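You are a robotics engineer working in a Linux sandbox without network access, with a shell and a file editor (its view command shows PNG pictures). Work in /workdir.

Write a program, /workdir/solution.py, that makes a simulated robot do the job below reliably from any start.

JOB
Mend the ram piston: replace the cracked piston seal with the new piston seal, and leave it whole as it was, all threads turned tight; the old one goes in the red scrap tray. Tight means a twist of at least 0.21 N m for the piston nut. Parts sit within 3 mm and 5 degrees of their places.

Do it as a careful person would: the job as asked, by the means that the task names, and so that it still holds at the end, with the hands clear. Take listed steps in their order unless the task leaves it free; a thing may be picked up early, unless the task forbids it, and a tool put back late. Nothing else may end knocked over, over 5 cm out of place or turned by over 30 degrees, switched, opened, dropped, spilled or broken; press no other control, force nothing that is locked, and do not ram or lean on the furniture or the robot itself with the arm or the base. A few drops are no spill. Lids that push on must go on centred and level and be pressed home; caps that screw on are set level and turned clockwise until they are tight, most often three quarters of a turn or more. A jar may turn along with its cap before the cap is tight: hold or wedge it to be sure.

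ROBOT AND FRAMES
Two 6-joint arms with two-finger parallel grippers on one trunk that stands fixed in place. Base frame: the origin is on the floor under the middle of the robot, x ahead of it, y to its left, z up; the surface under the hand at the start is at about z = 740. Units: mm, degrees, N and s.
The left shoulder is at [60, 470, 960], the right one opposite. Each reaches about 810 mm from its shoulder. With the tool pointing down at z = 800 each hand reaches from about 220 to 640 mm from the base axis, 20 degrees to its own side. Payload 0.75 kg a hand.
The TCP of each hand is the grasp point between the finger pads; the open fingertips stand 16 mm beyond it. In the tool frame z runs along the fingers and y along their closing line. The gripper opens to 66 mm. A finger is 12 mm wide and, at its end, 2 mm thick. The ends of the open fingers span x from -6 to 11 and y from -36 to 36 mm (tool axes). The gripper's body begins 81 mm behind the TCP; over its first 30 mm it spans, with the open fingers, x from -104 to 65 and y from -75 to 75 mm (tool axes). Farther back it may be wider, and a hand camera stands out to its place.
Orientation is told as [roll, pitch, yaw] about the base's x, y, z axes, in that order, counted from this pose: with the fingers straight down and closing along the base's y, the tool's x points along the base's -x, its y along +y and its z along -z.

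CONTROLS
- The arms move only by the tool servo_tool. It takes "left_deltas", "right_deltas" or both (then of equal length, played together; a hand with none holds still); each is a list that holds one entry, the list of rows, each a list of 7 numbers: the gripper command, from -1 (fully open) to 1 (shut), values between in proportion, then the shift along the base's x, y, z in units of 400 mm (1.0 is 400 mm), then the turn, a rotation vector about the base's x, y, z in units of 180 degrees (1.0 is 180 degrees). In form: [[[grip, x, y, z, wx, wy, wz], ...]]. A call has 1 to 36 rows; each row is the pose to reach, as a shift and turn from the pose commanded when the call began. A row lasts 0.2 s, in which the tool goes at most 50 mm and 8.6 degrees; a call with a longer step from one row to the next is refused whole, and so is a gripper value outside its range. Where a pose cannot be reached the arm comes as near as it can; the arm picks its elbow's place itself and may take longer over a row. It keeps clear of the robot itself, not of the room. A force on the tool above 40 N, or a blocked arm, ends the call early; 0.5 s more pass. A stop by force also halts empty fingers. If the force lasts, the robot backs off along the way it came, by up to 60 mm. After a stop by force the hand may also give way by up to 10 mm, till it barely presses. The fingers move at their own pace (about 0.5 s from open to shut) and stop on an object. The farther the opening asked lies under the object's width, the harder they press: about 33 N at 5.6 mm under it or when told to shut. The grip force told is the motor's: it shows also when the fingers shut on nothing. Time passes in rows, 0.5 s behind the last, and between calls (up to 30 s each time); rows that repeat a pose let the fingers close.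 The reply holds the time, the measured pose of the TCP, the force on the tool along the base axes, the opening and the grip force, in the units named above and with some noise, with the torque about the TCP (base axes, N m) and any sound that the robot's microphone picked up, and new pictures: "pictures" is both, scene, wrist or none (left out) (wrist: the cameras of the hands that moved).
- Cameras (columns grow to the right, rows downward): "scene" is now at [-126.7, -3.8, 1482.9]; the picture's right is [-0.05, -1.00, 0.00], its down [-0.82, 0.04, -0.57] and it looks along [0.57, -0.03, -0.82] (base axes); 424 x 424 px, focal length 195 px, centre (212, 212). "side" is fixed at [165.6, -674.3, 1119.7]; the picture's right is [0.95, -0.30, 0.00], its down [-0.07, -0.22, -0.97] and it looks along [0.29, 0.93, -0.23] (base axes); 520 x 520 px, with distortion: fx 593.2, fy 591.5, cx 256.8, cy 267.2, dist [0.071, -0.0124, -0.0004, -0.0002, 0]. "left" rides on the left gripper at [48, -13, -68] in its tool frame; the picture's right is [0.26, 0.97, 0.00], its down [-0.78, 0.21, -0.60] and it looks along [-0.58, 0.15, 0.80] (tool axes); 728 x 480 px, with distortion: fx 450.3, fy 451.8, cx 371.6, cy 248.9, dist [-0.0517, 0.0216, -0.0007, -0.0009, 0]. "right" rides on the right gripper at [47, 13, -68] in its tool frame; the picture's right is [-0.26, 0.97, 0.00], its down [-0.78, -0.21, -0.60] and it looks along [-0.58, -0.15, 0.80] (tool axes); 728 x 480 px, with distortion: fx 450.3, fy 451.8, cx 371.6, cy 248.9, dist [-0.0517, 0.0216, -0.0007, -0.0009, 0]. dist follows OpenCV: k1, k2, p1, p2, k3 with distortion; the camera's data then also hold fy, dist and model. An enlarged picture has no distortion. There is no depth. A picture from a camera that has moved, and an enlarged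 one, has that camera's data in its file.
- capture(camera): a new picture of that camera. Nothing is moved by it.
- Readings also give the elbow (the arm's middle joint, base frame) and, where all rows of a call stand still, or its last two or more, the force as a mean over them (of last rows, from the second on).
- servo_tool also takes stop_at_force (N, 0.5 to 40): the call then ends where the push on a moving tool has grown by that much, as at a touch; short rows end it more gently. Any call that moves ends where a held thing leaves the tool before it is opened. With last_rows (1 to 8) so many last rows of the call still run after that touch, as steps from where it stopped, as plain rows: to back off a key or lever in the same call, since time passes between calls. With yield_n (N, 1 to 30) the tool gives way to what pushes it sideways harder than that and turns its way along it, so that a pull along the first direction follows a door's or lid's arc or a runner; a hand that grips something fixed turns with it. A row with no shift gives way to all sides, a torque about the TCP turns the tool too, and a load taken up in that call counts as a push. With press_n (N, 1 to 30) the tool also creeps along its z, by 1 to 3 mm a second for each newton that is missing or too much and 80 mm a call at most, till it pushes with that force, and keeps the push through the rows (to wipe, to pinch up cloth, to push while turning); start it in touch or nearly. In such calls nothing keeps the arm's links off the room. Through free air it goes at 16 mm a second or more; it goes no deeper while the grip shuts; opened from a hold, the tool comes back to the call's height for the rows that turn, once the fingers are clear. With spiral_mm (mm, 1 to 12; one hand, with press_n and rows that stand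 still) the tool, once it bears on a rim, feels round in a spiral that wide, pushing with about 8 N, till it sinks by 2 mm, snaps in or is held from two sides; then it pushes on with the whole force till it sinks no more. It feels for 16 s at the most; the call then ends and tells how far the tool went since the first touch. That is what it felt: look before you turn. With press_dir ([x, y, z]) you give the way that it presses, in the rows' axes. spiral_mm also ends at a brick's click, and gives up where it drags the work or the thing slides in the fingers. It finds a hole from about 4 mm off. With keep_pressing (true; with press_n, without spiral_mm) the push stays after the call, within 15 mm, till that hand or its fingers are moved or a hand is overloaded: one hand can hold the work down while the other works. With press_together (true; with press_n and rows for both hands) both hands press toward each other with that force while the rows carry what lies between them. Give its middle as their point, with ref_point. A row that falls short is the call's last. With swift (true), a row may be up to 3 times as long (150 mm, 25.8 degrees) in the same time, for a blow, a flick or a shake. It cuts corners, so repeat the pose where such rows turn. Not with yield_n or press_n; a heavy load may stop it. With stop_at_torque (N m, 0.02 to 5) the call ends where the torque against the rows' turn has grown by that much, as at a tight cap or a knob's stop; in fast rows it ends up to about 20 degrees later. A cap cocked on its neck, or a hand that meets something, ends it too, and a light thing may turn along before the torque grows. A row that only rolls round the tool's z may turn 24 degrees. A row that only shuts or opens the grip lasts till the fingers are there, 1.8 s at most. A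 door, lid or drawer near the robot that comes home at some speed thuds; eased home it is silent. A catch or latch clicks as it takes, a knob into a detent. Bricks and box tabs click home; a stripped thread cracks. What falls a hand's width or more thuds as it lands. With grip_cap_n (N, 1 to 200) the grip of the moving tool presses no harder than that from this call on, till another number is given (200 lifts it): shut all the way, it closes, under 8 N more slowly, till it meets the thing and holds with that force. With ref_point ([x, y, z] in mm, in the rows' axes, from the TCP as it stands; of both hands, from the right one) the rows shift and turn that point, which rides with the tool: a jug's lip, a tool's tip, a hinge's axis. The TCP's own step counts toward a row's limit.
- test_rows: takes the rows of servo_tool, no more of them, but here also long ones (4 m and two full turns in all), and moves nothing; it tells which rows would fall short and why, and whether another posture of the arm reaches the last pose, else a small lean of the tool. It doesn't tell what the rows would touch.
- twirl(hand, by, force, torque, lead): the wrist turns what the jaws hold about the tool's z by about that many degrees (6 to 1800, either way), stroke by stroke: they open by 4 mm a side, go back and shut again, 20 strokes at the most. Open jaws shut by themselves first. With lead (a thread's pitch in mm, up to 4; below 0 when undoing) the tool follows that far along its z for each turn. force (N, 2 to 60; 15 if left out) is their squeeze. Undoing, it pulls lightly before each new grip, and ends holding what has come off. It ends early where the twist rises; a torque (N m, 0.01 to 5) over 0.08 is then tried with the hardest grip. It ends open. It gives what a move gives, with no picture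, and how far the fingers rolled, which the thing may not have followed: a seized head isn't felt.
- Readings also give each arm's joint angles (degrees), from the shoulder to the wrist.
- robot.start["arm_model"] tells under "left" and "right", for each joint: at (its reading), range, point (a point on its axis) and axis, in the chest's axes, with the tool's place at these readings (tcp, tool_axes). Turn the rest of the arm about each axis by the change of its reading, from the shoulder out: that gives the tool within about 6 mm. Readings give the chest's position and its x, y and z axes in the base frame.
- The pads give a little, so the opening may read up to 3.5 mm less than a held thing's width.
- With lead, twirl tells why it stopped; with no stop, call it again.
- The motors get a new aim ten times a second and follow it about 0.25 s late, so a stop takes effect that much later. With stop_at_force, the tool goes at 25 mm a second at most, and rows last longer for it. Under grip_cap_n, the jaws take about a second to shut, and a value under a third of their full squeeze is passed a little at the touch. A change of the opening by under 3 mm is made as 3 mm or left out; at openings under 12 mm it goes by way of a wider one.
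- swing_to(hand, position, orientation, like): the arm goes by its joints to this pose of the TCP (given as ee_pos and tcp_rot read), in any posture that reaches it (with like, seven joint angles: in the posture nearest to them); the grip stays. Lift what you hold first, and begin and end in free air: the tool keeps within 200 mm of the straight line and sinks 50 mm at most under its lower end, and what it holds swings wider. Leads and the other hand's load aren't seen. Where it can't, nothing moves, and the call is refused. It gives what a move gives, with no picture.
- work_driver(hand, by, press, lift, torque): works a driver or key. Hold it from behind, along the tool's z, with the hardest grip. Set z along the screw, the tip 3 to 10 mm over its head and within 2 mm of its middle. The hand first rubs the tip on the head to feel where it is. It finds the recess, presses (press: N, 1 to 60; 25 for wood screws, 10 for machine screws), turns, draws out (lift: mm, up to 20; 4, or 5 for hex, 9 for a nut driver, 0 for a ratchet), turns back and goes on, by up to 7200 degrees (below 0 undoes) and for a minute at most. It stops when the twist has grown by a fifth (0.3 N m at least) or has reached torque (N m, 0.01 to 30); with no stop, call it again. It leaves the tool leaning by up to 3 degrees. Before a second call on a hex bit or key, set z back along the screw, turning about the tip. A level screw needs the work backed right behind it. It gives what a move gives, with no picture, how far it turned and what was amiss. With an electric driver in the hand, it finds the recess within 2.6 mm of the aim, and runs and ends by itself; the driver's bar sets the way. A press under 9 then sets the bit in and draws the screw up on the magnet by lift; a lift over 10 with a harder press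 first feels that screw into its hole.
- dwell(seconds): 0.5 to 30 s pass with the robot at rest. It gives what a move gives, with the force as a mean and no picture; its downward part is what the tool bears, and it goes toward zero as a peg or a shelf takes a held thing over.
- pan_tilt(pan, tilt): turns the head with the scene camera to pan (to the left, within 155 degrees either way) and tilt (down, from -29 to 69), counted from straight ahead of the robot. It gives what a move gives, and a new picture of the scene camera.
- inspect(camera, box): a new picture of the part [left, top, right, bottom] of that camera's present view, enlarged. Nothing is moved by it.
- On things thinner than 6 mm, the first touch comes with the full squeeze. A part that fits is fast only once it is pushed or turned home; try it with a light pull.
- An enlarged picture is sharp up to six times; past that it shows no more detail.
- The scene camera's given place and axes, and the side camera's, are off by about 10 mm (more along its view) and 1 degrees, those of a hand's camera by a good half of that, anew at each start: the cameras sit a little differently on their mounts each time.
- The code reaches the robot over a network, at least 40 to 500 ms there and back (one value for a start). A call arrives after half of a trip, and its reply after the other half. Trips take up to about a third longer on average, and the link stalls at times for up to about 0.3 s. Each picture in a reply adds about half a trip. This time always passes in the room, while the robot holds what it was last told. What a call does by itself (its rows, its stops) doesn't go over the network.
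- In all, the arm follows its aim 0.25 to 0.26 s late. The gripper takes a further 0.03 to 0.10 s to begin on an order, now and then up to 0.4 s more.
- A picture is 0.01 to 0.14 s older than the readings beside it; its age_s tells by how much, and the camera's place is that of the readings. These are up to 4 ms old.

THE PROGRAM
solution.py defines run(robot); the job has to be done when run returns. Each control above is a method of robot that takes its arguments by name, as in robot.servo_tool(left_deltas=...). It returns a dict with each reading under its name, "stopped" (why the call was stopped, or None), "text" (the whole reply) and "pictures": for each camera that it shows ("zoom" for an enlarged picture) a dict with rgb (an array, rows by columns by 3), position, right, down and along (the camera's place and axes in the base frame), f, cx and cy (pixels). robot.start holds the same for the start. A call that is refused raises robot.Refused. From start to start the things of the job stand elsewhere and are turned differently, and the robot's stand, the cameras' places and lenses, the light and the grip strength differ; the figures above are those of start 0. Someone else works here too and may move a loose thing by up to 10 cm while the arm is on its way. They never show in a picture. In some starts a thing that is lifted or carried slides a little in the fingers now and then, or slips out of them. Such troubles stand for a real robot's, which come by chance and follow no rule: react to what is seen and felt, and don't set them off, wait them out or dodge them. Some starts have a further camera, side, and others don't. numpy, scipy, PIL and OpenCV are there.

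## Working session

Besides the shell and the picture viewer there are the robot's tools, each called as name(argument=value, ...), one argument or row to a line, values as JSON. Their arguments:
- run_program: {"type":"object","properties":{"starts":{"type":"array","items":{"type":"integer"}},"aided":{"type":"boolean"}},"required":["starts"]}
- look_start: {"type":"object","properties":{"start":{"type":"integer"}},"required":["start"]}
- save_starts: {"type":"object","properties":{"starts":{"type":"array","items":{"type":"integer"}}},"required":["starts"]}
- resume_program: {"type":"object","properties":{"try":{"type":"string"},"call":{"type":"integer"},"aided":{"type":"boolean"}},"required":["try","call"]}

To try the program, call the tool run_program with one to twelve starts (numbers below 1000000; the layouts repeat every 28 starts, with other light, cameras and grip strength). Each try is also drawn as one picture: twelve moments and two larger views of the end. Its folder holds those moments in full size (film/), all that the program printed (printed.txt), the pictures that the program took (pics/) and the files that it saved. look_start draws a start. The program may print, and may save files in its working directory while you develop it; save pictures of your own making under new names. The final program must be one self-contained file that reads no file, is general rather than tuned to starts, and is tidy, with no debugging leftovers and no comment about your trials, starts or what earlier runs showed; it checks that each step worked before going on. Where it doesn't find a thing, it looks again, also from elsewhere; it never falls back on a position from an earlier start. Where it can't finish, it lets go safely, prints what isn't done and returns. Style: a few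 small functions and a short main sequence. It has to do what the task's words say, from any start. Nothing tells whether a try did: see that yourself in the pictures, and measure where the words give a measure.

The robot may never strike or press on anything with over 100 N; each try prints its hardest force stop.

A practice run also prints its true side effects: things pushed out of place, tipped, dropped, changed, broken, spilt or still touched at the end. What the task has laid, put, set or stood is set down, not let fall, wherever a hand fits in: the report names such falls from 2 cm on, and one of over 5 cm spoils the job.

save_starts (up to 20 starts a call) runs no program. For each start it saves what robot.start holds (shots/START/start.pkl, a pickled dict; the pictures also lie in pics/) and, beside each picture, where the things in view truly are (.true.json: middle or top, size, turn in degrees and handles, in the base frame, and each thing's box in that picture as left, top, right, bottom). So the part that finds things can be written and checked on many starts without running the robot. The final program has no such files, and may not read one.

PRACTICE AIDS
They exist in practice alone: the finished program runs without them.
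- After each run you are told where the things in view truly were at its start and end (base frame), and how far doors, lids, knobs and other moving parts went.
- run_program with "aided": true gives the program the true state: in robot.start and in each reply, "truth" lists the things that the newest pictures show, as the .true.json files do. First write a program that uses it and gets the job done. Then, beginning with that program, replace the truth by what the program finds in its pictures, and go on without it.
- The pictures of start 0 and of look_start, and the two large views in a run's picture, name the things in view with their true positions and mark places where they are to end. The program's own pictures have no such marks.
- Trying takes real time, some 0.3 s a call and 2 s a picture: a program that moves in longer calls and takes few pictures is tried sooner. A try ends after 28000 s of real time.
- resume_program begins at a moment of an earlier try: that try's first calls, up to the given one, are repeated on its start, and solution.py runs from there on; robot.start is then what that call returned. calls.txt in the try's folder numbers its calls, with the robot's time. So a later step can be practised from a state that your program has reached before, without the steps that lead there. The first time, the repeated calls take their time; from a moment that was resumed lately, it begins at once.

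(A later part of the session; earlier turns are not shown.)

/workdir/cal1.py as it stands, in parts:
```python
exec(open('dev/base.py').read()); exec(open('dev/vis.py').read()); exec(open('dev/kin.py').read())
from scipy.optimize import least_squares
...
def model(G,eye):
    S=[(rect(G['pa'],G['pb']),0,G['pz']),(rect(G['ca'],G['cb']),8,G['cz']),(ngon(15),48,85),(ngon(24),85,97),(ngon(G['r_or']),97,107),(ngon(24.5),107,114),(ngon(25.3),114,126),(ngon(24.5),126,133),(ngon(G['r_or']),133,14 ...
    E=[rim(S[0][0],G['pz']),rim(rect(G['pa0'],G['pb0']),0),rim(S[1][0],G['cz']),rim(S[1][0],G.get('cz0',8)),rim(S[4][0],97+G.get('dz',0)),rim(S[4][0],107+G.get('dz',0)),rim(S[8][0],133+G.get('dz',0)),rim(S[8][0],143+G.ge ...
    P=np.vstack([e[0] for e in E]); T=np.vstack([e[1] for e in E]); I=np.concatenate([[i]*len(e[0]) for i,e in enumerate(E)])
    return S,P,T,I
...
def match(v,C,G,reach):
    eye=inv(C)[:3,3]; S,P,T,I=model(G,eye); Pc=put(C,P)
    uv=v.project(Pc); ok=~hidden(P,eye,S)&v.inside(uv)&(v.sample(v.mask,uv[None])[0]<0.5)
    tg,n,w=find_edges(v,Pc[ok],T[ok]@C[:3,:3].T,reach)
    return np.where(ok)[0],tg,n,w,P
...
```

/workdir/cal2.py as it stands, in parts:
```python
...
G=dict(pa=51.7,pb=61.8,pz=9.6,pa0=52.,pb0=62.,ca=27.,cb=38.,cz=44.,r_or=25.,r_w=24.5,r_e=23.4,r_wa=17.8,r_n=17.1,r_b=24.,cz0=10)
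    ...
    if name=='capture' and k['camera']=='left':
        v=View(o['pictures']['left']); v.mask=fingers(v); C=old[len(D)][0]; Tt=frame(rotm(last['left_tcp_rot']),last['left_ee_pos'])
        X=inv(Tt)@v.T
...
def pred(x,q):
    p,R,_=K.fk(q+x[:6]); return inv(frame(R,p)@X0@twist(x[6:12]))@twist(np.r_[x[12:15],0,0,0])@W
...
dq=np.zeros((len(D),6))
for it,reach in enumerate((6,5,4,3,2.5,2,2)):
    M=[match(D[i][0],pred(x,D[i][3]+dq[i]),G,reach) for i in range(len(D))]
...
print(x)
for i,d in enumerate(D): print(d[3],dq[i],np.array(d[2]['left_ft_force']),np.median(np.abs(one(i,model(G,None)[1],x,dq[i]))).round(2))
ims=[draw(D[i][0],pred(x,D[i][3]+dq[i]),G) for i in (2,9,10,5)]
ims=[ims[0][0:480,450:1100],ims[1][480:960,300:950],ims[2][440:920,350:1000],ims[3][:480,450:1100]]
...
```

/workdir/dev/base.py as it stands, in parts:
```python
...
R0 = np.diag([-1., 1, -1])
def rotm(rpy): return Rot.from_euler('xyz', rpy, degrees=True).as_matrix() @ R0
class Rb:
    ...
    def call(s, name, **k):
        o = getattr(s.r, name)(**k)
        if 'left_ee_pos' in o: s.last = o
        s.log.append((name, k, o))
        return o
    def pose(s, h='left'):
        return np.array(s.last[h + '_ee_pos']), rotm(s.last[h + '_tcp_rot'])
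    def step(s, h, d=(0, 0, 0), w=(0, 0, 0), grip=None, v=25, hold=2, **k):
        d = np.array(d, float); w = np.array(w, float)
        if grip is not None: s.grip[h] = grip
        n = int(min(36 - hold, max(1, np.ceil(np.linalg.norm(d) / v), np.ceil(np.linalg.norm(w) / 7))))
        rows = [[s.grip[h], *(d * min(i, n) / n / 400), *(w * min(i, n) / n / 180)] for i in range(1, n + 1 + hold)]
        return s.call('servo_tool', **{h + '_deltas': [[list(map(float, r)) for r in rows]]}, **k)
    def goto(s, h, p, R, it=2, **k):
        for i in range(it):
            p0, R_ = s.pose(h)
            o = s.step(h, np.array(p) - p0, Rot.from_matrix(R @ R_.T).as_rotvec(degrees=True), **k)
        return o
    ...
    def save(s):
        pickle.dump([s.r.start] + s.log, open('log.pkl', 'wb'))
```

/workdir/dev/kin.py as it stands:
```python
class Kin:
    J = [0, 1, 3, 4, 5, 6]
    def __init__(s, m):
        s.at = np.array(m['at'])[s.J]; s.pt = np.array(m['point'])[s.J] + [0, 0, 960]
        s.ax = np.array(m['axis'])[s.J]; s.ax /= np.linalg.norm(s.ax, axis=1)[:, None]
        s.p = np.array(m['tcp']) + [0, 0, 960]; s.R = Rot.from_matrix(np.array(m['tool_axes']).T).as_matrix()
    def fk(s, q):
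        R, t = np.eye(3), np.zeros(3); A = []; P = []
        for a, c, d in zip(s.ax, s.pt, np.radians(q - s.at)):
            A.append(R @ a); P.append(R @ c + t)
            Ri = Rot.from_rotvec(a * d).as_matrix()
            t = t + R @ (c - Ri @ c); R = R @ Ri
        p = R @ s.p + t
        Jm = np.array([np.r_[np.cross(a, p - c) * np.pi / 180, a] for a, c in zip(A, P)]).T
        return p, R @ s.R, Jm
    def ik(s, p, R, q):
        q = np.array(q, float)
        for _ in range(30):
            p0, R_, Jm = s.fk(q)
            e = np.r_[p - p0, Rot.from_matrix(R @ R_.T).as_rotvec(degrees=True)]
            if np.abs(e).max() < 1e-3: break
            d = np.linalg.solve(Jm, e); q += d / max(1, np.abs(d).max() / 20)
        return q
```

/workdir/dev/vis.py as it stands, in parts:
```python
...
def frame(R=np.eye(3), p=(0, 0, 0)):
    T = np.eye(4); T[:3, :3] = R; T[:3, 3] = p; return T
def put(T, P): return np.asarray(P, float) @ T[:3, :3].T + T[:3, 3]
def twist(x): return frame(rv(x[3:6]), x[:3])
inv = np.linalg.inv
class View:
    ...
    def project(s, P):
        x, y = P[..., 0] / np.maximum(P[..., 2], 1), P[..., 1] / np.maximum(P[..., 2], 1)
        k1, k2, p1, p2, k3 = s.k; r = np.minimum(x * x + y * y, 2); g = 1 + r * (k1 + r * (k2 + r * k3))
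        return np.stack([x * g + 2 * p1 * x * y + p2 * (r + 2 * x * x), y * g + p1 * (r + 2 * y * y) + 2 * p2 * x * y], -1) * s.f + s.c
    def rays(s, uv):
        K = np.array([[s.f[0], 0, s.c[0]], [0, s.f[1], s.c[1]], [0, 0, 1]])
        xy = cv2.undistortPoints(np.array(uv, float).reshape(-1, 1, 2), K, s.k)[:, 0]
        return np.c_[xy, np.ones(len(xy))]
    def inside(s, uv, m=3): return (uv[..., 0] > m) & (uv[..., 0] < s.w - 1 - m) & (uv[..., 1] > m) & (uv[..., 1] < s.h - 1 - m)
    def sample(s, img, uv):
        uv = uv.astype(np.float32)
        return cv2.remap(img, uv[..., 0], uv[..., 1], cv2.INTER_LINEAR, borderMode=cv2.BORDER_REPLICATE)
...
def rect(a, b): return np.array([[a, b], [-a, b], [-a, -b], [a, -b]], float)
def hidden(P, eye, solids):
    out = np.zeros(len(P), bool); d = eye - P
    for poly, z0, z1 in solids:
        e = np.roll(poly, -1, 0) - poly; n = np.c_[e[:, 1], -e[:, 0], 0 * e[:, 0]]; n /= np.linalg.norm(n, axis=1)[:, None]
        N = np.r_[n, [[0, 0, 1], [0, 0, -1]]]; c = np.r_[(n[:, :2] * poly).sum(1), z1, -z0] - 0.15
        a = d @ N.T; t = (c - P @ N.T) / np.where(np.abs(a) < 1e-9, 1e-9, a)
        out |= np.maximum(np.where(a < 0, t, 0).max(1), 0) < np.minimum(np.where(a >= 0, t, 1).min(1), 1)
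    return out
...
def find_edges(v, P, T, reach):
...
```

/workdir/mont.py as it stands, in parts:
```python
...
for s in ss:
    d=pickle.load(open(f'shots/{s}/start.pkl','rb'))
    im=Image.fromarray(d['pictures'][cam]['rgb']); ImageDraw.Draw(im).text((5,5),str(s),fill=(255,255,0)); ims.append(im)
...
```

View /workdir/pics/a.png

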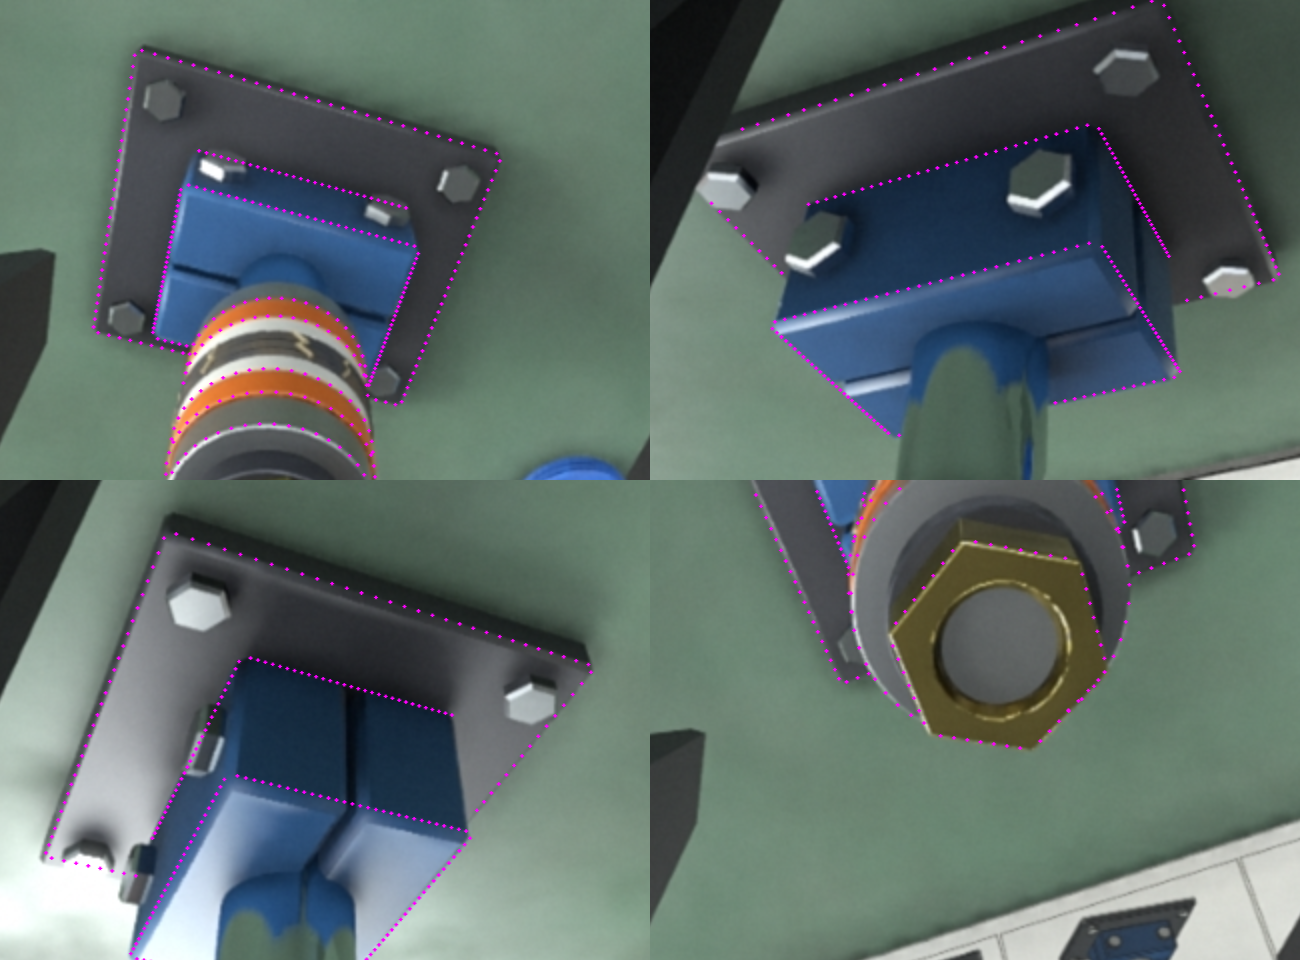

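```bash
cd /workdir; cat > cal3.py <<'E'
exec(open('dev/base.py').read()); exec(open('dev/vis.py').read())
from scipy.optimize import least_squares
from scipy.sparse import lil_matrix
def fedges(g,w):
    xa,ta,sa,st,xb,sb,dw=g; u=np.linspace(2,36,24)[:,None]; k=np.linspace(.15,.85,8)[:,None]
    A=np.array([xa,ta,16])+u*[sa,st,-1]; B=np.array([xb,0,16])+u*[sb,0,-1]; C=np.array([xb,0,16])+k*[xa-xb,0,0]
    P=np.r_[A,B,C]+[0,w/2+dw,0]; T=np.r_[np.tile([sa,st,-1],(24,1)),np.tile([sb,0,-1],(24,1)),np.tile([1,0,0],(8,1))]
    O=np.r_[np.tile([1,1,0],(24,1)),np.tile([-1,-1,0],(24,1)),np.tile([0,-1,1],(8,1))]
    return np.r_[P,P*[1,-1,1]],np.r_[T,T*[1,-1,1]],np.r_[O,O*[1,-1,1]]
def coarse(v,X,g,w):
    P,T,O=fedges(g,w); d=np.stack(np.meshgrid(*[np.arange(-14,14.1,1.)]*3),-1).reshape(-1,3)
    Xi=inv(X); dark=cv2.GaussianBlur(np.clip(v.feat[...,0],3.9,4.7),(0,0),1)
    a=v.project(put(Xi,P+O*.8)[None]+d[:,None]); b=v.project(put(Xi,P-O*.8)[None]+d[:,None])
    sc=((v.sample(dark,a)-v.sample(dark,b))*v.inside(a)).sum(1)
    return np.r_[-d[sc.argmax()],0,0,0]
D=[]
for s in range(30):
    d=pickle.load(open(f'shots/{s}/start.pkl','rb'))
    for h in('left','right'):
        v=View(d['pictures'][h]); D.append(dict(id=(s,h),v=v,X=inv(frame(rotm(d[h+'_tcp_rot']),d[h+'_ee_pos']))@v.T,w=d[h+'_width']))
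for h in ('left','right'):
    Xs=np.array([d['X'] for d in D if d['id'][1]==h]); X=frame(Rot.from_matrix(Xs[:,:3,:3]).mean().as_matrix(),Xs[:,:3,3].mean(0)); print(h,X[:3,3],Xs[:,:3,3].std(0),Rot.from_matrix(Xs[:,:3,:3]@X[:3,:3].T).as_rotvec(degrees=True).std(0))
L=pickle.load(open('runs/004_start0/log.pkl','rb'))
for name,k,o in L[1:]:
    if name=='servo_tool' and o.get('pictures') and o['left_width']>30:
        D.append(dict(id=(0,'left'),v=View(o['pictures']['left']),X=D[0]['X'],w=o['left_width']))
ids=sorted({d['id'] for d in D}); g=np.array([5,1.5,.4,.2,-4,-.3,0])
# initial geometry from hand-picked points of start 0
X=D[0]['X']@twist(np.array([-7.34,-1.98,3.98,.43,.39,.2])); v=D[0]['v']
for uv,y in (((252,125),-33),((248,172),-33),((108,480),-33),((560,203),33),((539,238),33),((602,480),33)):
    r=X[:3,:3]@v.rays(uv)[0]; print(uv,X[:3,3]+r*(y-X[1,3])/r[1])
pickle.dump((D,ids),open('/tmp/D.pkl','wb')) if 0 else None
def r0(g):
    out=[]
    for a,b,sl in (((245,124),(0,155),slice(56,80)),((248,172),(108,480),slice(80,104)),((252,125),(248,172),slice(104,112)),((565,204),(728,312),slice(0,24)),((539,238),(602,480),slice(24,48)),((560,203),(539,238),slice(48,56))):
        n=np.cross(*v.rays([a,b])); n/=np.linalg.norm(n); out.append(put(inv(X@twist(np.r_[g[7:],0,0,0])),fedges(g[:7],66)[0][sl])@n)
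    return np.concatenate(out+[g[6:7]*10,g[7:]*.05])
r=least_squares(r0,np.r_[g,0,0,0]); g=r.x[:7]; print(r.x,np.abs(r.fun).max())
M={}
for d in D:
    if d['id'] not in M: M[d['id']]=coarse(d['v'],d['X'],g,d['w'])
m=np.array([M[i] for i in ids])
for reach in (10,8,6,4,3,2,2):
    for d in D:
        P,T,O=fedges(g,d['w']); C=inv(d['X']@twist(m[ids.index(d['id'])])); d['m']=find_edges(d['v'],put(C,P),T@C[:3,:3].T,reach)
    def res(y):
        mm=y[7:].reshape(-1,6); out=[]
        for d in D:
            tg,n,w=d['m']; out.append(((d['v'].project(put(inv(d['X']@twist(mm[ids.index(d['id'])])),fedges(y[:7],d['w'])[0]))-tg)*n).sum(1)*w)
        return np.concatenate(out+[(mm*[.1,.1,.1,1,1,1]).ravel()])
    S=lil_matrix((112*len(D)+m.size,7+m.size)); S[:112*len(D),:7]=1
    for j,d in enumerate(D): i=ids.index(d['id']); S[112*j:112*j+112,7+6*i:13+6*i]=1
    for i in range(m.size): S[112*len(D)+i,7+i]=1
    r=least_squares(res,np.r_[g,m.ravel()],jac_sparsity=S,loss='soft_l1',f_scale=reach/5,max_nfev=15,x_scale='jac',tr_options=dict(atol=1e-10,btol=1e-10,maxiter=3000))
    g=r.x[:7]; m=r.x[7:].reshape(-1,6); print(g.round(3).tolist(),np.median(np.abs(r.fun)))
e=np.abs(r.fun[:112*len(D)]).reshape(-1,112)
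for h in('left','right'):
    k=[i for i,a in enumerate(ids) if a[1]==h]; print(h,m[k].mean(0),m[k].std(0))
print(m[:6]); print((e<.6).mean(1)); print(np.median(r.fun[:112*len(D)].reshape(-1,112)[0:60:2],0))
ims=[]
for j in (0,61,9,16):
    d=D[j]; im=d['v'].rgb.copy(); C=inv(d['X']@twist(m[ids.index(d['id'])]))
    for p in d['v'].project(put(C,fedges(g,d['w'])[0])): cv2.circle(im,tuple((p*16).astype(int)),16,(255,0,255),-1,cv2.LINE_AA,4)
    ims.append(im)
cv2.imwrite('pics/a.png',np.vstack([np.hstack(ims[:2]),np.hstack(ims[2:])])[...,::-1])
E
time python3 cal3.py
```

```text
left [ 47.49 -12.6  -67.47] [0.45 0.46 0.2 ] [0.06 0.06 0.06]
right [ 47.6   12.69 -67.26] [0.5  0.4  0.17] [0.06 0.06 0.07]
(252, 125) [  8.57 -33.    18.76]
(248, 172) [ -2.48 -33.    20.61]
(108, 480) [ -3.17 -33.   -42.15]
(560, 203) [ 7.36 33.   20.51]
(539, 238) [-2.34 33.   20.72]
(602, 480) [-13.45  33.   -29.41]
[ 8.04  0.34 -0.23  1.52 -2.15 -0.19 -0.    0.65  2.53 -3.16] 1.001764070827506
[8.78, -4.12, 0.017, 1.027, -3.225, -0.186, 0.114] 0.41113526758739993
[7.8, 1.55, 0.37, -0.101, -2.267, -0.169, 0.551] 0.1932481990522058
[8.201, 1.052, 0.329, 0.023, -2.022, -0.17, 0.541] 0.20552661665292812
[8.377, 0.384, 0.295, 0.139, -1.959, -0.169, 0.274] 0.1688589614620748
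[8.464, 0.537, 0.27, 0.226, -1.856, -0.168, 0.305] 0.13382833577112613
[8.216, 1.158, 0.267, 0.236, -1.947, -0.168, 0.33] 0.11929388524038462
[8.108, 1.384, 0.268, 0.233, -2.005, -0.167, 0.371] 0.11492278571789111
left [ 2.98  1.52 -0.37  0.18 -1.58 -0.68] [2.78 2.93 6.14 0.65 0.52 0.46]
right [-3.11  1.53 -1.28  0.24  1.51  0.6 ] [4.4  3.05 6.15 0.72 1.45 0.49]
[[-5.61  0.91 -1.83  0.4  -0.35 -0.48]
 [-4.72  6.58 -2.33 -0.97  1.23  0.32]
 [ 3.3   0.22 -4.61  1.42 -1.71 -0.55]
 [16.32  0.03 -4.02 -1.33 -5.44  2.36]
 [ 4.36 -0.18  6.2   0.21 -1.61 -0.78]
 [-2.8  -5.99  8.86  1.45  1.62  0.44]]
[0.68 0.95 0.99 0.78 0.91 0.84 0.96 0.99 0.97 0.96 1.   1.   0.97 0.95 0.77 1.   0.99 0.9  0.88 0.99 0.97 0.94 0.96 0.95 0.99 0.93 0.96 0.97 0.99 0.98 0.99 0.94 0.99
 0.97 1.   1.   0.91 0.99 0.87 0.99 0.95 0.99 0.96 1.   0.96 1.   0.97 0.99 0.98 1.   0.98 0.99 1.   0.96 0.96 0.94 0.95 0.99 0.99 0.79 0.67 0.64]
[-0.04 -0.02 -0.   -0.02 -0.02 -0.02 -0.01 -0.01 -0.02 -0.02 -0.01 -0.01  0.01 -0.   -0.   -0.01  0.01 -0.   -0.01  0.02 -0.    0.03  0.01  0.   -0.    0.01  0.04  0.04
  0.02  0.01  0.04  0.01  0.01  0.03  0.   -0.01  0.01  0.01 -0.03  0.02  0.01  0.02  0.03  0.01  0.   -0.    0.07 -0.03  0.06  0.13  0.02  0.03  0.    0.    0.   -0.01
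 -0.05 -0.06 -0.05 -0.08 -0.   -0.02  0.   -0.01  0.02 -0.01 -0.04 -0.03 -0.03 -0.02 -0.02 -0.04 -0.   -0.01  0.01  0.02  0.04  0.03  0.08  0.    0.12  0.13  0.14  0.14
  0.09  0.06  0.1   0.06  0.04  0.02 -0.02  0.   -0.04 -0.   -0.04 -0.05 -0.    0.   -0.01 -0.   -0.01 -0.07 -0.16 -0.21 -0.   -0.04  0.02  0.06  0.02  0.04 -0.01  0.01]
real	0m36.143s
user	0m30.177s
sys	0m4.660s
```

View /workdir/pics/a.png

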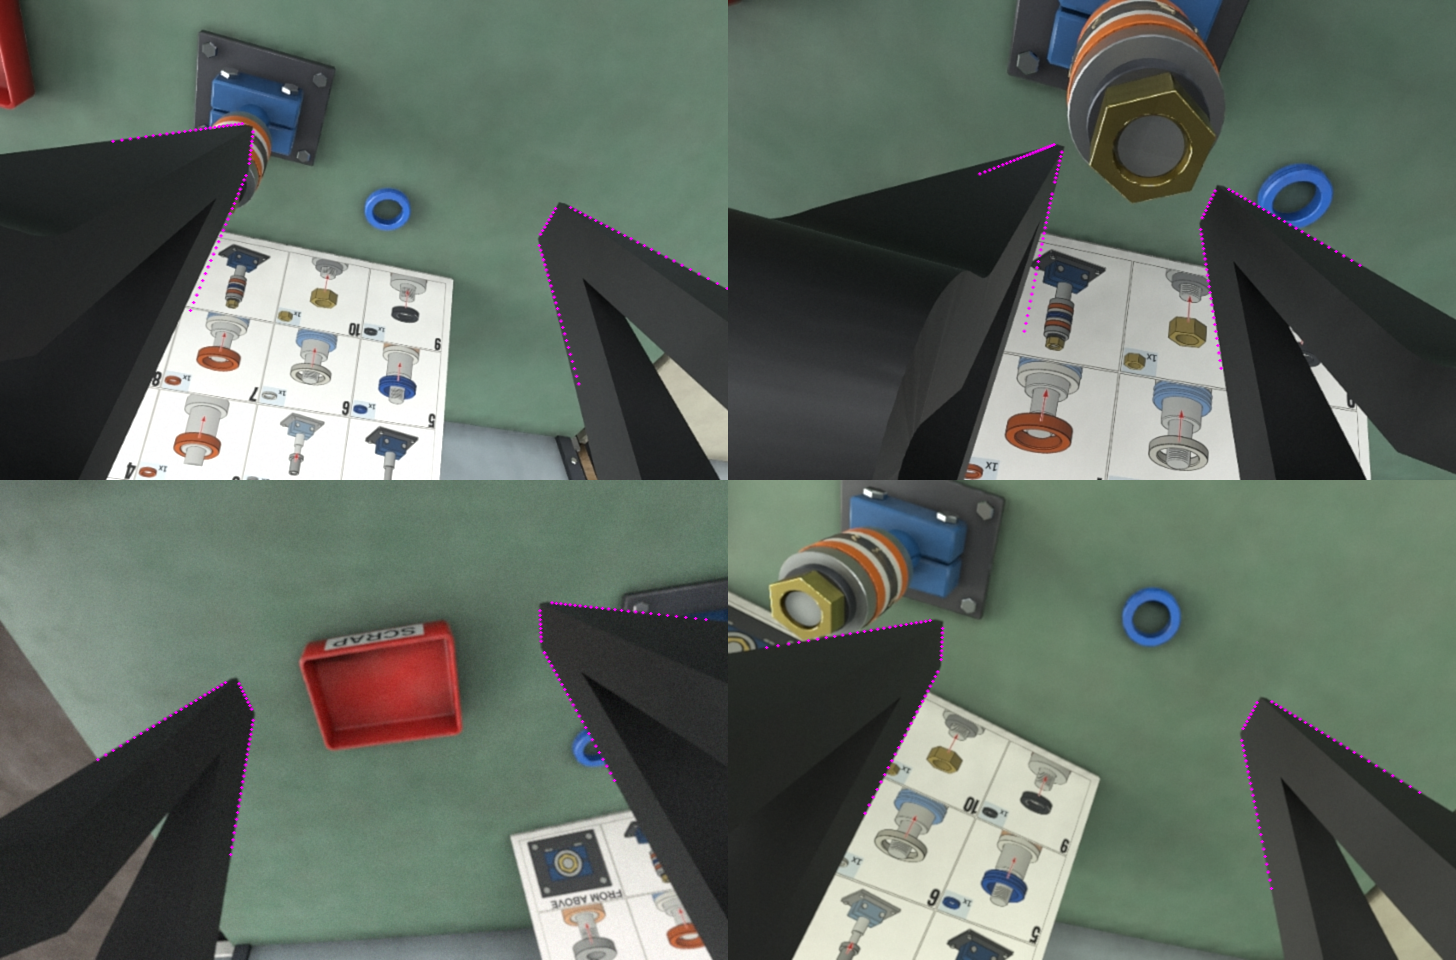

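```bash
cd /workdir; python3 - <<'E'
s=open('cal3.py').read()
s=s.replace("xa,ta,sa,st,xb,sb,dw=g; u=np.linspace(2,36,24)","xa,ta,sa,st,xb,sb,dw,tb,dz=g; u=np.linspace(2,50,24)").replace("B=np.array([xb,0,16])+u*[sb,0,-1]; C=np.array([xb,0,16])+k*[xa-xb,0,0]","B=np.array([xb,0,16-dz])+u*[sb,tb,-1]; C=np.array([xb,0,16-dz])+k*[xa-xb,0,dz]").replace("A=np.array([xa,ta,16])+u*[sa","A=np.array([xa,ta,16])+u*.7*[sa")
s=s.replace("np.tile([sb,0,-1]","np.tile([sb,tb,-1]").replace("-4,-.3,0])","-4,-.3,0,0,0])")
s=s.replace("g[7:],0","g[9:],0").replace("g[:7]","g[:9]").replace("g[6:7]*10,g[7:]*.05","g[6:7]*10,g[8:9]*10,g[9:]*.05").replace("r.x[:7]","r.x[:9]").replace("y[7:]","y[9:]").replace("y[:7]","y[:9]").replace("7+m.size","9+m.size").replace(",:7]=1",",:9]=1").replace("7+6*i:13+6*i","9+6*i:15+6*i").replace("7+i]","9+i]").replace("r.x[7:]","r.x[9:]")
s=s.replace("(mm*[.1,.1,.1,1,1,1]).ravel()])","(mm*[.1,.1,.06,1,1,1]).ravel(),y[8:9]*100])").replace("lil_matrix((112*len(D)+m.size,","lil_matrix((112*len(D)+m.size+1,").replace("    for i in range(m.size)","    S[-1,8]=1\n    for i in range(m.size)").replace("(10,8,6,4,3,2,2)","(14,10,8,6,4,3,2,2,2)")
s=s.replace("; print(np.median(r.fun[:112*len(D)].reshape(-1,112)[0:60:2],0))","")
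open('cal3.py','w').write(s)
E
time python3 cal3.py | tail -n +9
```

```text
[ 6.02  5.78 -0.21  1.47 -2.38 -0.32 -0.    0.08 -0.    0.08  2.67 -3.62] 0.18089411432353455
[8.733, -1.475, 0.359, 0.061, -2.435, -0.375, -0.312, 0.108, -0.002] 0.1833082414588194
[7.966, 0.108, 0.343, 0.112, -2.04, -0.334, -0.121, 0.086, 0.001] 0.369819678280671
[9.74, -0.212, 0.266, 0.282, -0.639, -0.32, 0.311, 0.077, 0.001] 0.2663904822380956
[9.373, 1.173, 0.224, 0.378, -0.699, -0.338, 0.174, 0.088, 0.0] 0.15920771041810108
[8.967, 2.158, 0.214, 0.4, -0.799, -0.35, 0.065, 0.094, -0.0] 0.10767078148374543
[8.842, 2.328, 0.213, 0.404, -0.863, -0.353, 0.034, 0.096, -0.0] 0.09762962663017524
[8.764, 2.39, 0.211, 0.408, -0.92, -0.357, 0.006, 0.098, -0.0] 0.09082845655849714
[8.753, 2.42, 0.211, 0.409, -0.919, -0.358, -0.008, 0.099, -0.0] 0.08847016604684022
[8.756, 2.438, 0.211, 0.41, -0.911, -0.358, -0.011, 0.099, -0.0] 0.08834322156786127
left [-1.22 -0.17  1.23 -0.04  0.63 -0.46] [3.76 4.07 5.32 0.27 1.   0.66]
right [-0.34 -0.03 -0.29  0.01 -0.12  0.18] [3.72 3.67 6.28 0.42 0.85 0.51]
[[-6.72 -0.12 -0.79  0.57  0.38  0.22]
 [-2.    6.28 -1.69 -0.54 -0.26 -0.2 ]
 [-0.42 -2.43 -3.94  0.53  0.3  -0.23]
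 [ 3.65  0.62 -6.57  0.9   1.49  0.01]
 [ 1.72 -1.62  6.95  0.01 -0.02 -0.38]
 [-0.4  -8.44  9.6   0.54  0.11  0.16]]
[0.92 0.98 0.98 0.74 0.99 0.97 0.97 0.98 0.97 0.97 0.93 1.   0.97 0.96 0.96 1.   0.99 0.98 0.97 1.   0.99 0.99 0.96 1.   0.7  0.98 0.91 0.99 0.98 0.84 0.99 0.98 0.98
 0.83 1.   0.99 0.93 1.   1.   0.97 0.98 0.84 0.88 0.97 0.96 1.   0.98 0.98 0.97 0.99 0.99 0.97 0.98 0.97 0.96 0.97 0.99 1.   0.89 1.   0.96 0.96]
real	0m32.710s
user	0m30.224s
sys	0m3.413s
```

```bash
cd /workdir; python3 - <<'E'
s=open('cal2.py').read()
s=s.replace("S=[(rect","S=[(rect")
s=s.replace("ims=[draw","""Xf=X0@twist(np.array([-6.72,-0.12,-0.79,0.57,0.38,0.22]))
out=[]
for i,d in enumerate(D):
    p,R,_=K.fk(d[3]); true=W@inv(pred(x,d[3]+dq[i]))@inv(Xf); out.append((d[3],true))
    print(d[3],'dp',true[:3,3]-p,'dr',Rot.from_matrix(true[:3,:3]@R.T).as_rotvec(degrees=True))
pickle.dump((K.__dict__,out),open('cal2.pkl','wb'))
ims=[draw""").replace("(6,5,4,3,2.5,2,2)","(6,4,3,2,2)").replace("for i,d in enumerate(D): print(d[3],dq","if 0: print(d[3],dq")
open('cal2.py','w').write(s)
s=open('cal1.py').read()
s=s.replace("S=[(rect(G['pa'],G['pb']),0,G['pz'])","S=[(rect(G['pa'],G['pb']),0,G['pz'])").replace("~hidden(P,eye,S)&","~hidden(P,eye,[(rect(50.5,60.5),0,7),(rect(26.5,37.5),7,43)]+S[2:])&")
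open('cal1.py','w').write(s)
E
python3 cal2.py | tail -n 21
```

```text
{'pa': 52.04, 'pb': 62.32, 'pz': 6.79, 'pa0': 52.45, 'pb0': 61.9, 'ca': 27.33, 'cb': 38.38, 'cz': 43.16, 'r_e': 23.97, 'r_n': 17.19, 'r_or': 25.21, 'cz0': 10.85} 0.31375009572042295
{'pa': 52.05, 'pb': 62.32, 'pz': 6.76, 'pa0': 52.47, 'pb0': 61.9, 'ca': 27.34, 'cb': 38.38, 'cz': 43.14, 'r_e': 24.02, 'r_n': 17.2, 'r_or': 25.23, 'cz0': 10.82} 0.31090050915634637
[ 0.37  0.73 -0.27 -1.56 -2.99  1.17 -7.22 -1.23  3.42  0.47  0.45  0.22 13.17  0.5  -7.75]
[47.02  7.08 85.33 -0.03 87.69 47.08] dp [-0.89 -7.41  0.82] dr [-0.8  -2.87  0.83]
[47.13  9.97 97.02 -0.04 73.42 47.2 ] dp [-1.73 -7.61  0.34] dr [-0.84 -2.87  0.51]
[42.38 15.19 83.6  -0.1  81.29 42.05] dp [-0.79 -6.78  0.27] dr [-0.61 -2.91  0.62]
[38.57 21.21 74.05  0.05 84.54 38.79] dp [-0.41 -6.69 -0.1 ] dr [-0.36 -3.07  0.66]
[36.19 28.3  62.9  -0.19 88.9  35.88] dp [-0.12 -5.9  -0.71] dr [-0.26 -3.13  0.72]
[35.57 28.51 62.71 -0.11 88.63 -0.36] dp [-0.71 -7.04 -0.72] dr [-0.2  -3.13  0.75]
[35.82 12.83 86.68 -0.12 80.68 -0.17] dp [-0.6  -6.51  0.48] dr [-0.27 -2.96  0.57]
[ 36.09   0.68 102.36  -0.19  76.48  -0.15] dp [-0.63 -5.85  0.63] dr [-0.39 -2.89  0.55]
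[ 35.62   7.2  112.86   0.13  59.61  -0.14] dp [-1.5  -5.96  0.31] dr [-0.43 -2.84  0.13]
[ 35.66  15.76 117.29  -0.22  47.13  -0.14] dp [-2.26 -6.19 -0.18] dr [-0.54 -2.65 -0.15]
[ 22.01  21.59 107.52   0.26  50.78 -58.24] dp [-2.08 -3.52 -0.01] dr [ 0.06 -2.81  0.  ]
[ 21.3   16.22  99.8   -0.47  63.82 -58.79] dp [-1.14 -3.8   0.2 ] dr [ 0.43 -3.04  0.04]
[ 23.37  13.75  85.05   0.01  80.57 -56.64] dp [-0.47 -4.6  -0.2 ] dr [ 0.38 -3.03  0.48]
[ 36.12  28.09  62.69  -0.32  88.66 -43.99] dp [-1.61 -7.7  -1.33] dr [-0.3  -3.05  0.73]
[36.2  29.5  62.33  0.12 89.02 86.08] dp [-0.78 -4.85 -1.11] dr [-0.16 -3.21  0.52]
[45.73 34.26 52.9  -0.08 93.06 95.84] dp [-1.83 -6.5   0.04] dr [-0.79 -3.    0.85]
[ 31.41  46.15  34.67  11.68 116.3   35.11] dp [-1.72 -5.49 -5.65] dr [ 0.37 -3.22  1.48]
[ 31.07  55.08  18.92  13.53 125.21  36.64] dp [-3.24 -5.03 -5.67] dr [ 0.62 -3.16  1.57]
```

```bash
cd /workdir; cat > dev/e3.py <<'E'
def run(robot):
    b = Rb(robot); K = Kin(robot.start['arm_model']['left'])
    b.goto('right', (330, -330, 1060), R0, it=1)
    b.goto('left', (400, 260, 900), R0, it=2)
    def Q(): return K.ik(*b.pose(), np.array(b.last['left_joint angles'])[K.J])
    def rows(dqs, **k):
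        q = Q(); p, R, _ = K.fk(q); out = []
        for dq in dqs:
            p1, R1, _ = K.fk(q + dq); out.append([-1., *((p1 - p) / 400), *(Rot.from_matrix(R1 @ R.T).as_rotvec() / np.pi)])
        b.call('servo_tool', left_deltas=[[list(map(float, r)) for r in out]], **k)
    q0 = Q()
    for i in range(8):
        b.call('dwell', seconds=1.0); print('dwell', Q() - q0, b.last['left_ft_force'])
    c = np.zeros(6); st = np.array([.1, .2, .2, .1, .15, .1])
    for s in [1] * 10 + [-1] * 16 + [1] * 14:
        rows([st * s]); c += st * s; print('stair', s, Q() - q0, c - (Q() - q0))
    d = np.array([.25, .7, .8, .25, .4, .25]); rng = np.random.default_rng(0)
    for mode in range(3):
      for i in range(5):
        m = rng.normal(size=6) * 1.0
        if mode == 0: dq = [m] + [m + d * a * (-1) ** j for j, a in enumerate(np.linspace(2.2, .6, 16))] + [m]
        if mode == 1: dq = [m] + [m + d * a * (-1) ** (j // 2) for j, a in enumerate(np.linspace(1.7, .5, 24))] + [m]
        if mode == 2: dq = [m] + [m + d * a * (-1) ** j for j, a in enumerate(np.linspace(3.2, 1., 10))] + [m]
        rows(dq); c += m; print('dither', mode, c - (Q() - q0), b.last['left_ft_force'])
    b.save()
E
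cat dev/base.py dev/kin.py dev/e3.py > solution.py
```

```text
(no output)
```

run_program(
  starts=[0],
)

```text
start 0: the program crashed; ended at 110 s after 62 calls; force stops 0; side effects: none; picture: runs/006_start0/film.png
truly, at the start (base frame, mm): piston body middle [460.0, 180.0, 854.0], turned -90.0 degrees; guide ring middle [460.0, 180.0, 842.0], turned -90.0 degrees; back-up ring middle [460.0, 180.0, 850.0], turned -90.0 degrees; new piston seal middle [544.0, 334.0, 746.0], turned -79.0 degrees; back-up ring middle [460.0, 180.0, 869.0], turned -90.0 degrees; guide ring middle [460.0, 180.0, 878.0], turned -90.0 degrees; piston end plate middle [460.0, 180.0, 888.0], turned -90.0 degrees; thrust washer middle [460.0, 180.0, 898.0], turned -90.0 degrees; piston nut middle [460.0, 180.0, 909.0], turned -90.0 degrees; cracked piston seal middle [460.0, 180.0, 860.0], turned -90.0 degrees; scrap top [460.0, -105.0, 744.0], turned -90.0 degrees; red scrap tray middle [460.0, -105.0, 757.0], turned -90.0 degrees
truly, at the end (base frame, mm): piston body middle [460.0, 180.0, 854.0], turned -90.0 degrees; guide ring middle [460.0, 180.0, 842.0], turned -90.0 degrees; back-up ring middle [460.0, 180.0, 850.0], turned -90.0 degrees; new piston seal middle [544.0, 334.0, 746.0], turned -79.0 degrees; back-up ring middle [460.0, 180.0, 869.0], turned -90.0 degrees; guide ring middle [460.0, 180.0, 878.0], turned -90.0 degrees; piston end plate middle [460.0, 180.0, 888.0], turned -90.0 degrees; thrust washer middle [460.0, 180.0, 898.0], turned -90.0 degrees; piston nut middle [460.0, 180.0, 909.0], turned -90.0 degrees; cracked piston seal middle [460.0, 180.0, 860.0], turned -90.0 degrees; scrap top [460.0, -105.0, 744.0], turned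 -90.0 degrees; leaflet middle [723.0, 238.0, 873.0], turned -89.0 degrees; red scrap tray middle [460.0, -105.0, 757.0], turned -90.0 degrees
0.75 -0.42 -0.41  0.73  0.76]
stair 1 [-0.92  0.16 -0.03  0.14 -0.89 -0.99] [ 0.72 -0.56 -0.37 -0.34  0.59  0.79]
stair 1 [-0.9   0.11  0.24  0.26 -0.95 -0.93] [ 0.8  -0.31 -0.44 -0.36  0.8   0.83]
stair 1 [-0.78  0.07  0.35  0.14 -0.61 -0.65] [ 0.78 -0.07 -0.35 -0.14  0.61  0.65]
stair 1 [-0.52  0.27  0.46  0.14 -0.33 -0.39] [ 0.62 -0.07 -0.26 -0.04  0.48  0.49]
stair 1 [-0.48  0.26  0.76  0.57 -0.38 -0.34] [ 0.68  0.14 -0.36 -0.37  0.68  0.54]
stair 1 [-0.43  0.38  0.95  0.67 -0.17 -0.34] [ 0.73  0.22 -0.35 -0.37  0.62  0.64]
stair 1 [-0.27  0.53  1.25  0.62 -0.12 -0.16] [ 0.67  0.27 -0.45 -0.22  0.72  0.56]
stair 1 [-0.24  1.01  1.26  0.81  0.22 -0.13] [ 0.74 -0.01 -0.26 -0.31  0.53  0.63]
stair 1 [-0.09  1.14  1.51  0.8   0.2   0.01] [ 0.69  0.06 -0.31 -0.2   0.7   0.59]
stair 1 [0.02 1.28 1.69 0.8  0.24 0.12] [ 0.68  0.12 -0.29 -0.1   0.81  0.58]
stair 1 [0.04 1.71 1.79 1.03 0.77 0.2 ] [ 0.76 -0.11 -0.19 -0.23  0.43  0.6 ]
dither 0 [ 0.46 -0.47 -0.91 -0.19  0.91  0.5 ] [-0.8, 0.6, -1.2]
dither 0 [ 0.54 -0.6  -0.81 -0.31  0.41  0.57] [0.2, -0.6, -1.1]
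dither 0 [ 0.36 -0.47 -0.72 -0.16  0.68  0.51] [0.7, -0.9, -0.1]
dither 0 [ 0.58 -0.38 -0.56 -0.24  0.61  0.47] [0.5, -0.3, 0.3]
dither 0 [ 0.44 -0.37 -0.72 -0.41  0.31  0.47] [-3.4, 2.7, 0.2]
dither 1 [ 0.43 -0.57 -0.72 -0.4   0.75  0.58] [-0.4, -0.7, 0.0]
dither 1 [ 0.38 -0.64 -0.47 -0.3   0.79  0.31] [0.6, -1.7, 0.6]
dither 1 [ 0.5  -0.41 -0.86 -0.29  0.54  0.51] [-1.1, 0.4, -0.4]
dither 1 [ 0.45 -0.49 -0.69 -0.38  0.63  0.41] [-1.4, -0.1, -0.2]
dither 1 [ 0.52 -0.23 -0.8  -0.28  0.53  0.61] [0.2, -0.9, -0.8]
Traceback (most recent call last):
  File "solution.py", line 78, in run
    rows(dq); c += m; print('dither', mode, c - (Q() - q0), b.last['left_ft_force'])
    ~~~~^^^^
  File "solution.py", line 64, in rows
    b.call('servo_tool', left_deltas=[[list(map(float, r)) for r in out]], **k)
    ~~~~~~^^^^^^^^^^^^^^^^^^^^^^^^^^^^^^^^^^^^^^^^^^^^^^^^^^^^^^^^^^^^^^^^^^^^^
  File "solution.py", line 10, in call
    o = getattr(s.r, name)(**k)
Refused: row 3 steps farther than a row can; nothing moved
```

```bash
cd /workdir; cat runs/006_start0/printed.txt | head -45
```

```text
dwell [-0.04  0.03  0.02  0.06  0.04 -0.06] [0.5, -0.6, 1.7]
dwell [-0.03  0.02  0.05  0.06  0.01 -0.05] [0.2, -0.6, 2.1]
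dwell [-0.03  0.1   0.    0.02  0.12 -0.04] [0.4, 0.4, 1.8]
dwell [-0.05  0.08  0.07  0.02  0.07  0.04] [-0.3, 0.0, 2.2]
dwell [-0.07  0.05  0.18  0.02 -0.01  0.02] [0.6, 0.5, 0.3]
dwell [-0.11  0.11  0.13  0.08  0.06 -0.04] [-0.9, -0.1, 1.4]
dwell [-0.12  0.12  0.16  0.08  0.02 -0.05] [-0.3, 0.3, 0.8]
dwell [-0.12  0.11  0.21  0.08 -0.   -0.06] [-0.9, 0.3, 1.3]
stair 1 [-0.1   0.13  0.65  0.14 -0.38 -0.06] [ 0.2   0.07 -0.45 -0.04  0.53  0.16]
stair 1 [-0.15  0.14  0.8   0.57 -0.31 -0.32] [ 0.35  0.26 -0.4  -0.37  0.61  0.52]
stair 1 [-0.15  0.26  1.22  0.57 -0.26 -0.32] [ 0.45  0.34 -0.62 -0.27  0.71  0.62]
stair 1 [-0.12  0.46  1.36  0.53 -0.11  0.12] [ 0.52  0.34 -0.56 -0.13  0.71  0.28]
stair 1 [-0.12  0.66  1.58  0.48 -0.03  0.14] [ 0.62  0.34 -0.58  0.02  0.78  0.36]
stair 1 [0.   0.8  1.79 0.7  0.09 0.26] [ 0.6   0.4  -0.59 -0.1   0.81  0.34]
stair 1 [-0.01  1.02  1.94  0.93  0.42  0.22] [ 0.71  0.38 -0.54 -0.23  0.63  0.48]
stair 1 [0.15 1.2  2.12 0.89 0.56 0.39] [ 0.65  0.4  -0.52 -0.09  0.64  0.41]
stair 1 [0.24 1.49 2.23 0.92 0.74 0.55] [ 0.66  0.31 -0.43 -0.02  0.61  0.35]
stair 1 [0.3  1.8  2.28 1.14 1.21 0.67] [ 0.7   0.2  -0.28 -0.14  0.29  0.33]
stair -1 [0.35 1.85 2.33 1.23 1.06 0.58] [ 0.55 -0.05 -0.53 -0.33  0.29  0.32]
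stair -1 [0.36 1.86 2.33 1.01 0.94 0.6 ] [ 0.44 -0.26 -0.73 -0.21  0.26  0.2 ]
stair -1 [0.38 1.87 2.29 1.01 0.96 0.62] [ 0.32 -0.47 -0.89 -0.31  0.09  0.08]
stair -1 [0.36 1.86 2.23 0.97 0.68 0.13] [ 0.24 -0.66 -1.03 -0.37  0.22  0.47]
stair -1 [0.32 1.94 1.91 0.73 0.58 0.12] [ 0.18 -0.94 -0.91 -0.23  0.17  0.38]
stair -1 [ 0.12  1.74  1.9   0.69  0.21 -0.16] [ 0.28 -0.94 -1.1  -0.29  0.39  0.56]
stair -1 [ 0.06  1.62  1.53  0.75  0.2  -0.13] [ 0.24 -1.02 -0.93 -0.45  0.25  0.43]
stair -1 [-0.    1.63  1.11  0.5   0.28 -0.26] [ 0.2  -1.23 -0.71 -0.3   0.02  0.46]
stair -1 [-0.25  1.35  1.13  0.52 -0.19 -0.5 ] [ 0.35 -1.15 -0.93 -0.42  0.34  0.6 ]
stair -1 [-0.24  1.25  1.04  0.28 -0.33 -0.59] [ 0.24 -1.25 -1.04 -0.28  0.33  0.59]
stair -1 [-0.28  1.1   0.78  0.24 -0.37 -0.49] [ 0.18 -1.3  -0.98 -0.34  0.22  0.39]
stair -1 [-0.47  0.7   0.73  0.25 -0.85 -0.79] [ 0.27 -1.1  -1.13 -0.45  0.55  0.59]
stair -1 [-0.51  0.74  0.2   0.08 -0.63 -0.74] [ 0.21 -1.34 -0.8  -0.38  0.18  0.44]
stair -1 [-0.64  0.47  0.09 -0.05 -1.23 -0.92] [ 0.24 -1.27 -0.89 -0.35  0.63  0.52]
stair -1 [-0.7   0.37 -0.25 -0.16 -0.96 -1.03] [ 0.2  -1.37 -0.75 -0.34  0.21  0.53]
stair -1 [-0.92  0.28 -0.45 -0.2  -1.12 -1.03] [ 0.32 -1.48 -0.75 -0.4   0.22  0.43]
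stair 1 [-0.95  0.19 -0.5  -0.33 -1.38 -1.01] [ 0.45 -1.19 -0.5  -0.17  0.63  0.51]
stair 1 [-0.94  0.13 -0.46  0.13 -1.25 -1.11] [ 0.54 -0.93 -0.34 -0.53  0.65  0.71]
stair 1 [-0.9   0.15 -0.18  0.11 -1.18 -1.06] [ 0.6  -0.75 -0.42 -0.41  0.73  0.76]
stair 1 [-0.92  0.16 -0.03  0.14 -0.89 -0.99] [ 0.72 -0.56 -0.37 -0.34  0.59  0.79]
stair 1 [-0.9   0.11  0.24  0.26 -0.95 -0.93] [ 0.8  -0.31 -0.44 -0.36  0.8   0.83]
stair 1 [-0.78  0.07  0.35  0.14 -0.61 -0.65] [ 0.78 -0.07 -0.35 -0.14  0.61  0.65]
stair 1 [-0.52  0.27  0.46  0.14 -0.33 -0.39] [ 0.62 -0.07 -0.26 -0.04  0.48  0.49]
stair 1 [-0.48  0.26  0.76  0.57 -0.38 -0.34] [ 0.68  0.14 -0.36 -0.37  0.68  0.54]
stair 1 [-0.43  0.38  0.95  0.67 -0.17 -0.34] [ 0.73  0.22 -0.35 -0.37  0.62  0.64]
stair 1 [-0.27  0.53  1.25  0.62 -0.12 -0.16] [ 0.67  0.27 -0.45 -0.22  0.72  0.56]
stair 1 [-0.24  1.01  1.26  0.81  0.22 -0.13] [ 0.74 -0.01 -0.26 -0.31  0.53  0.63]
```

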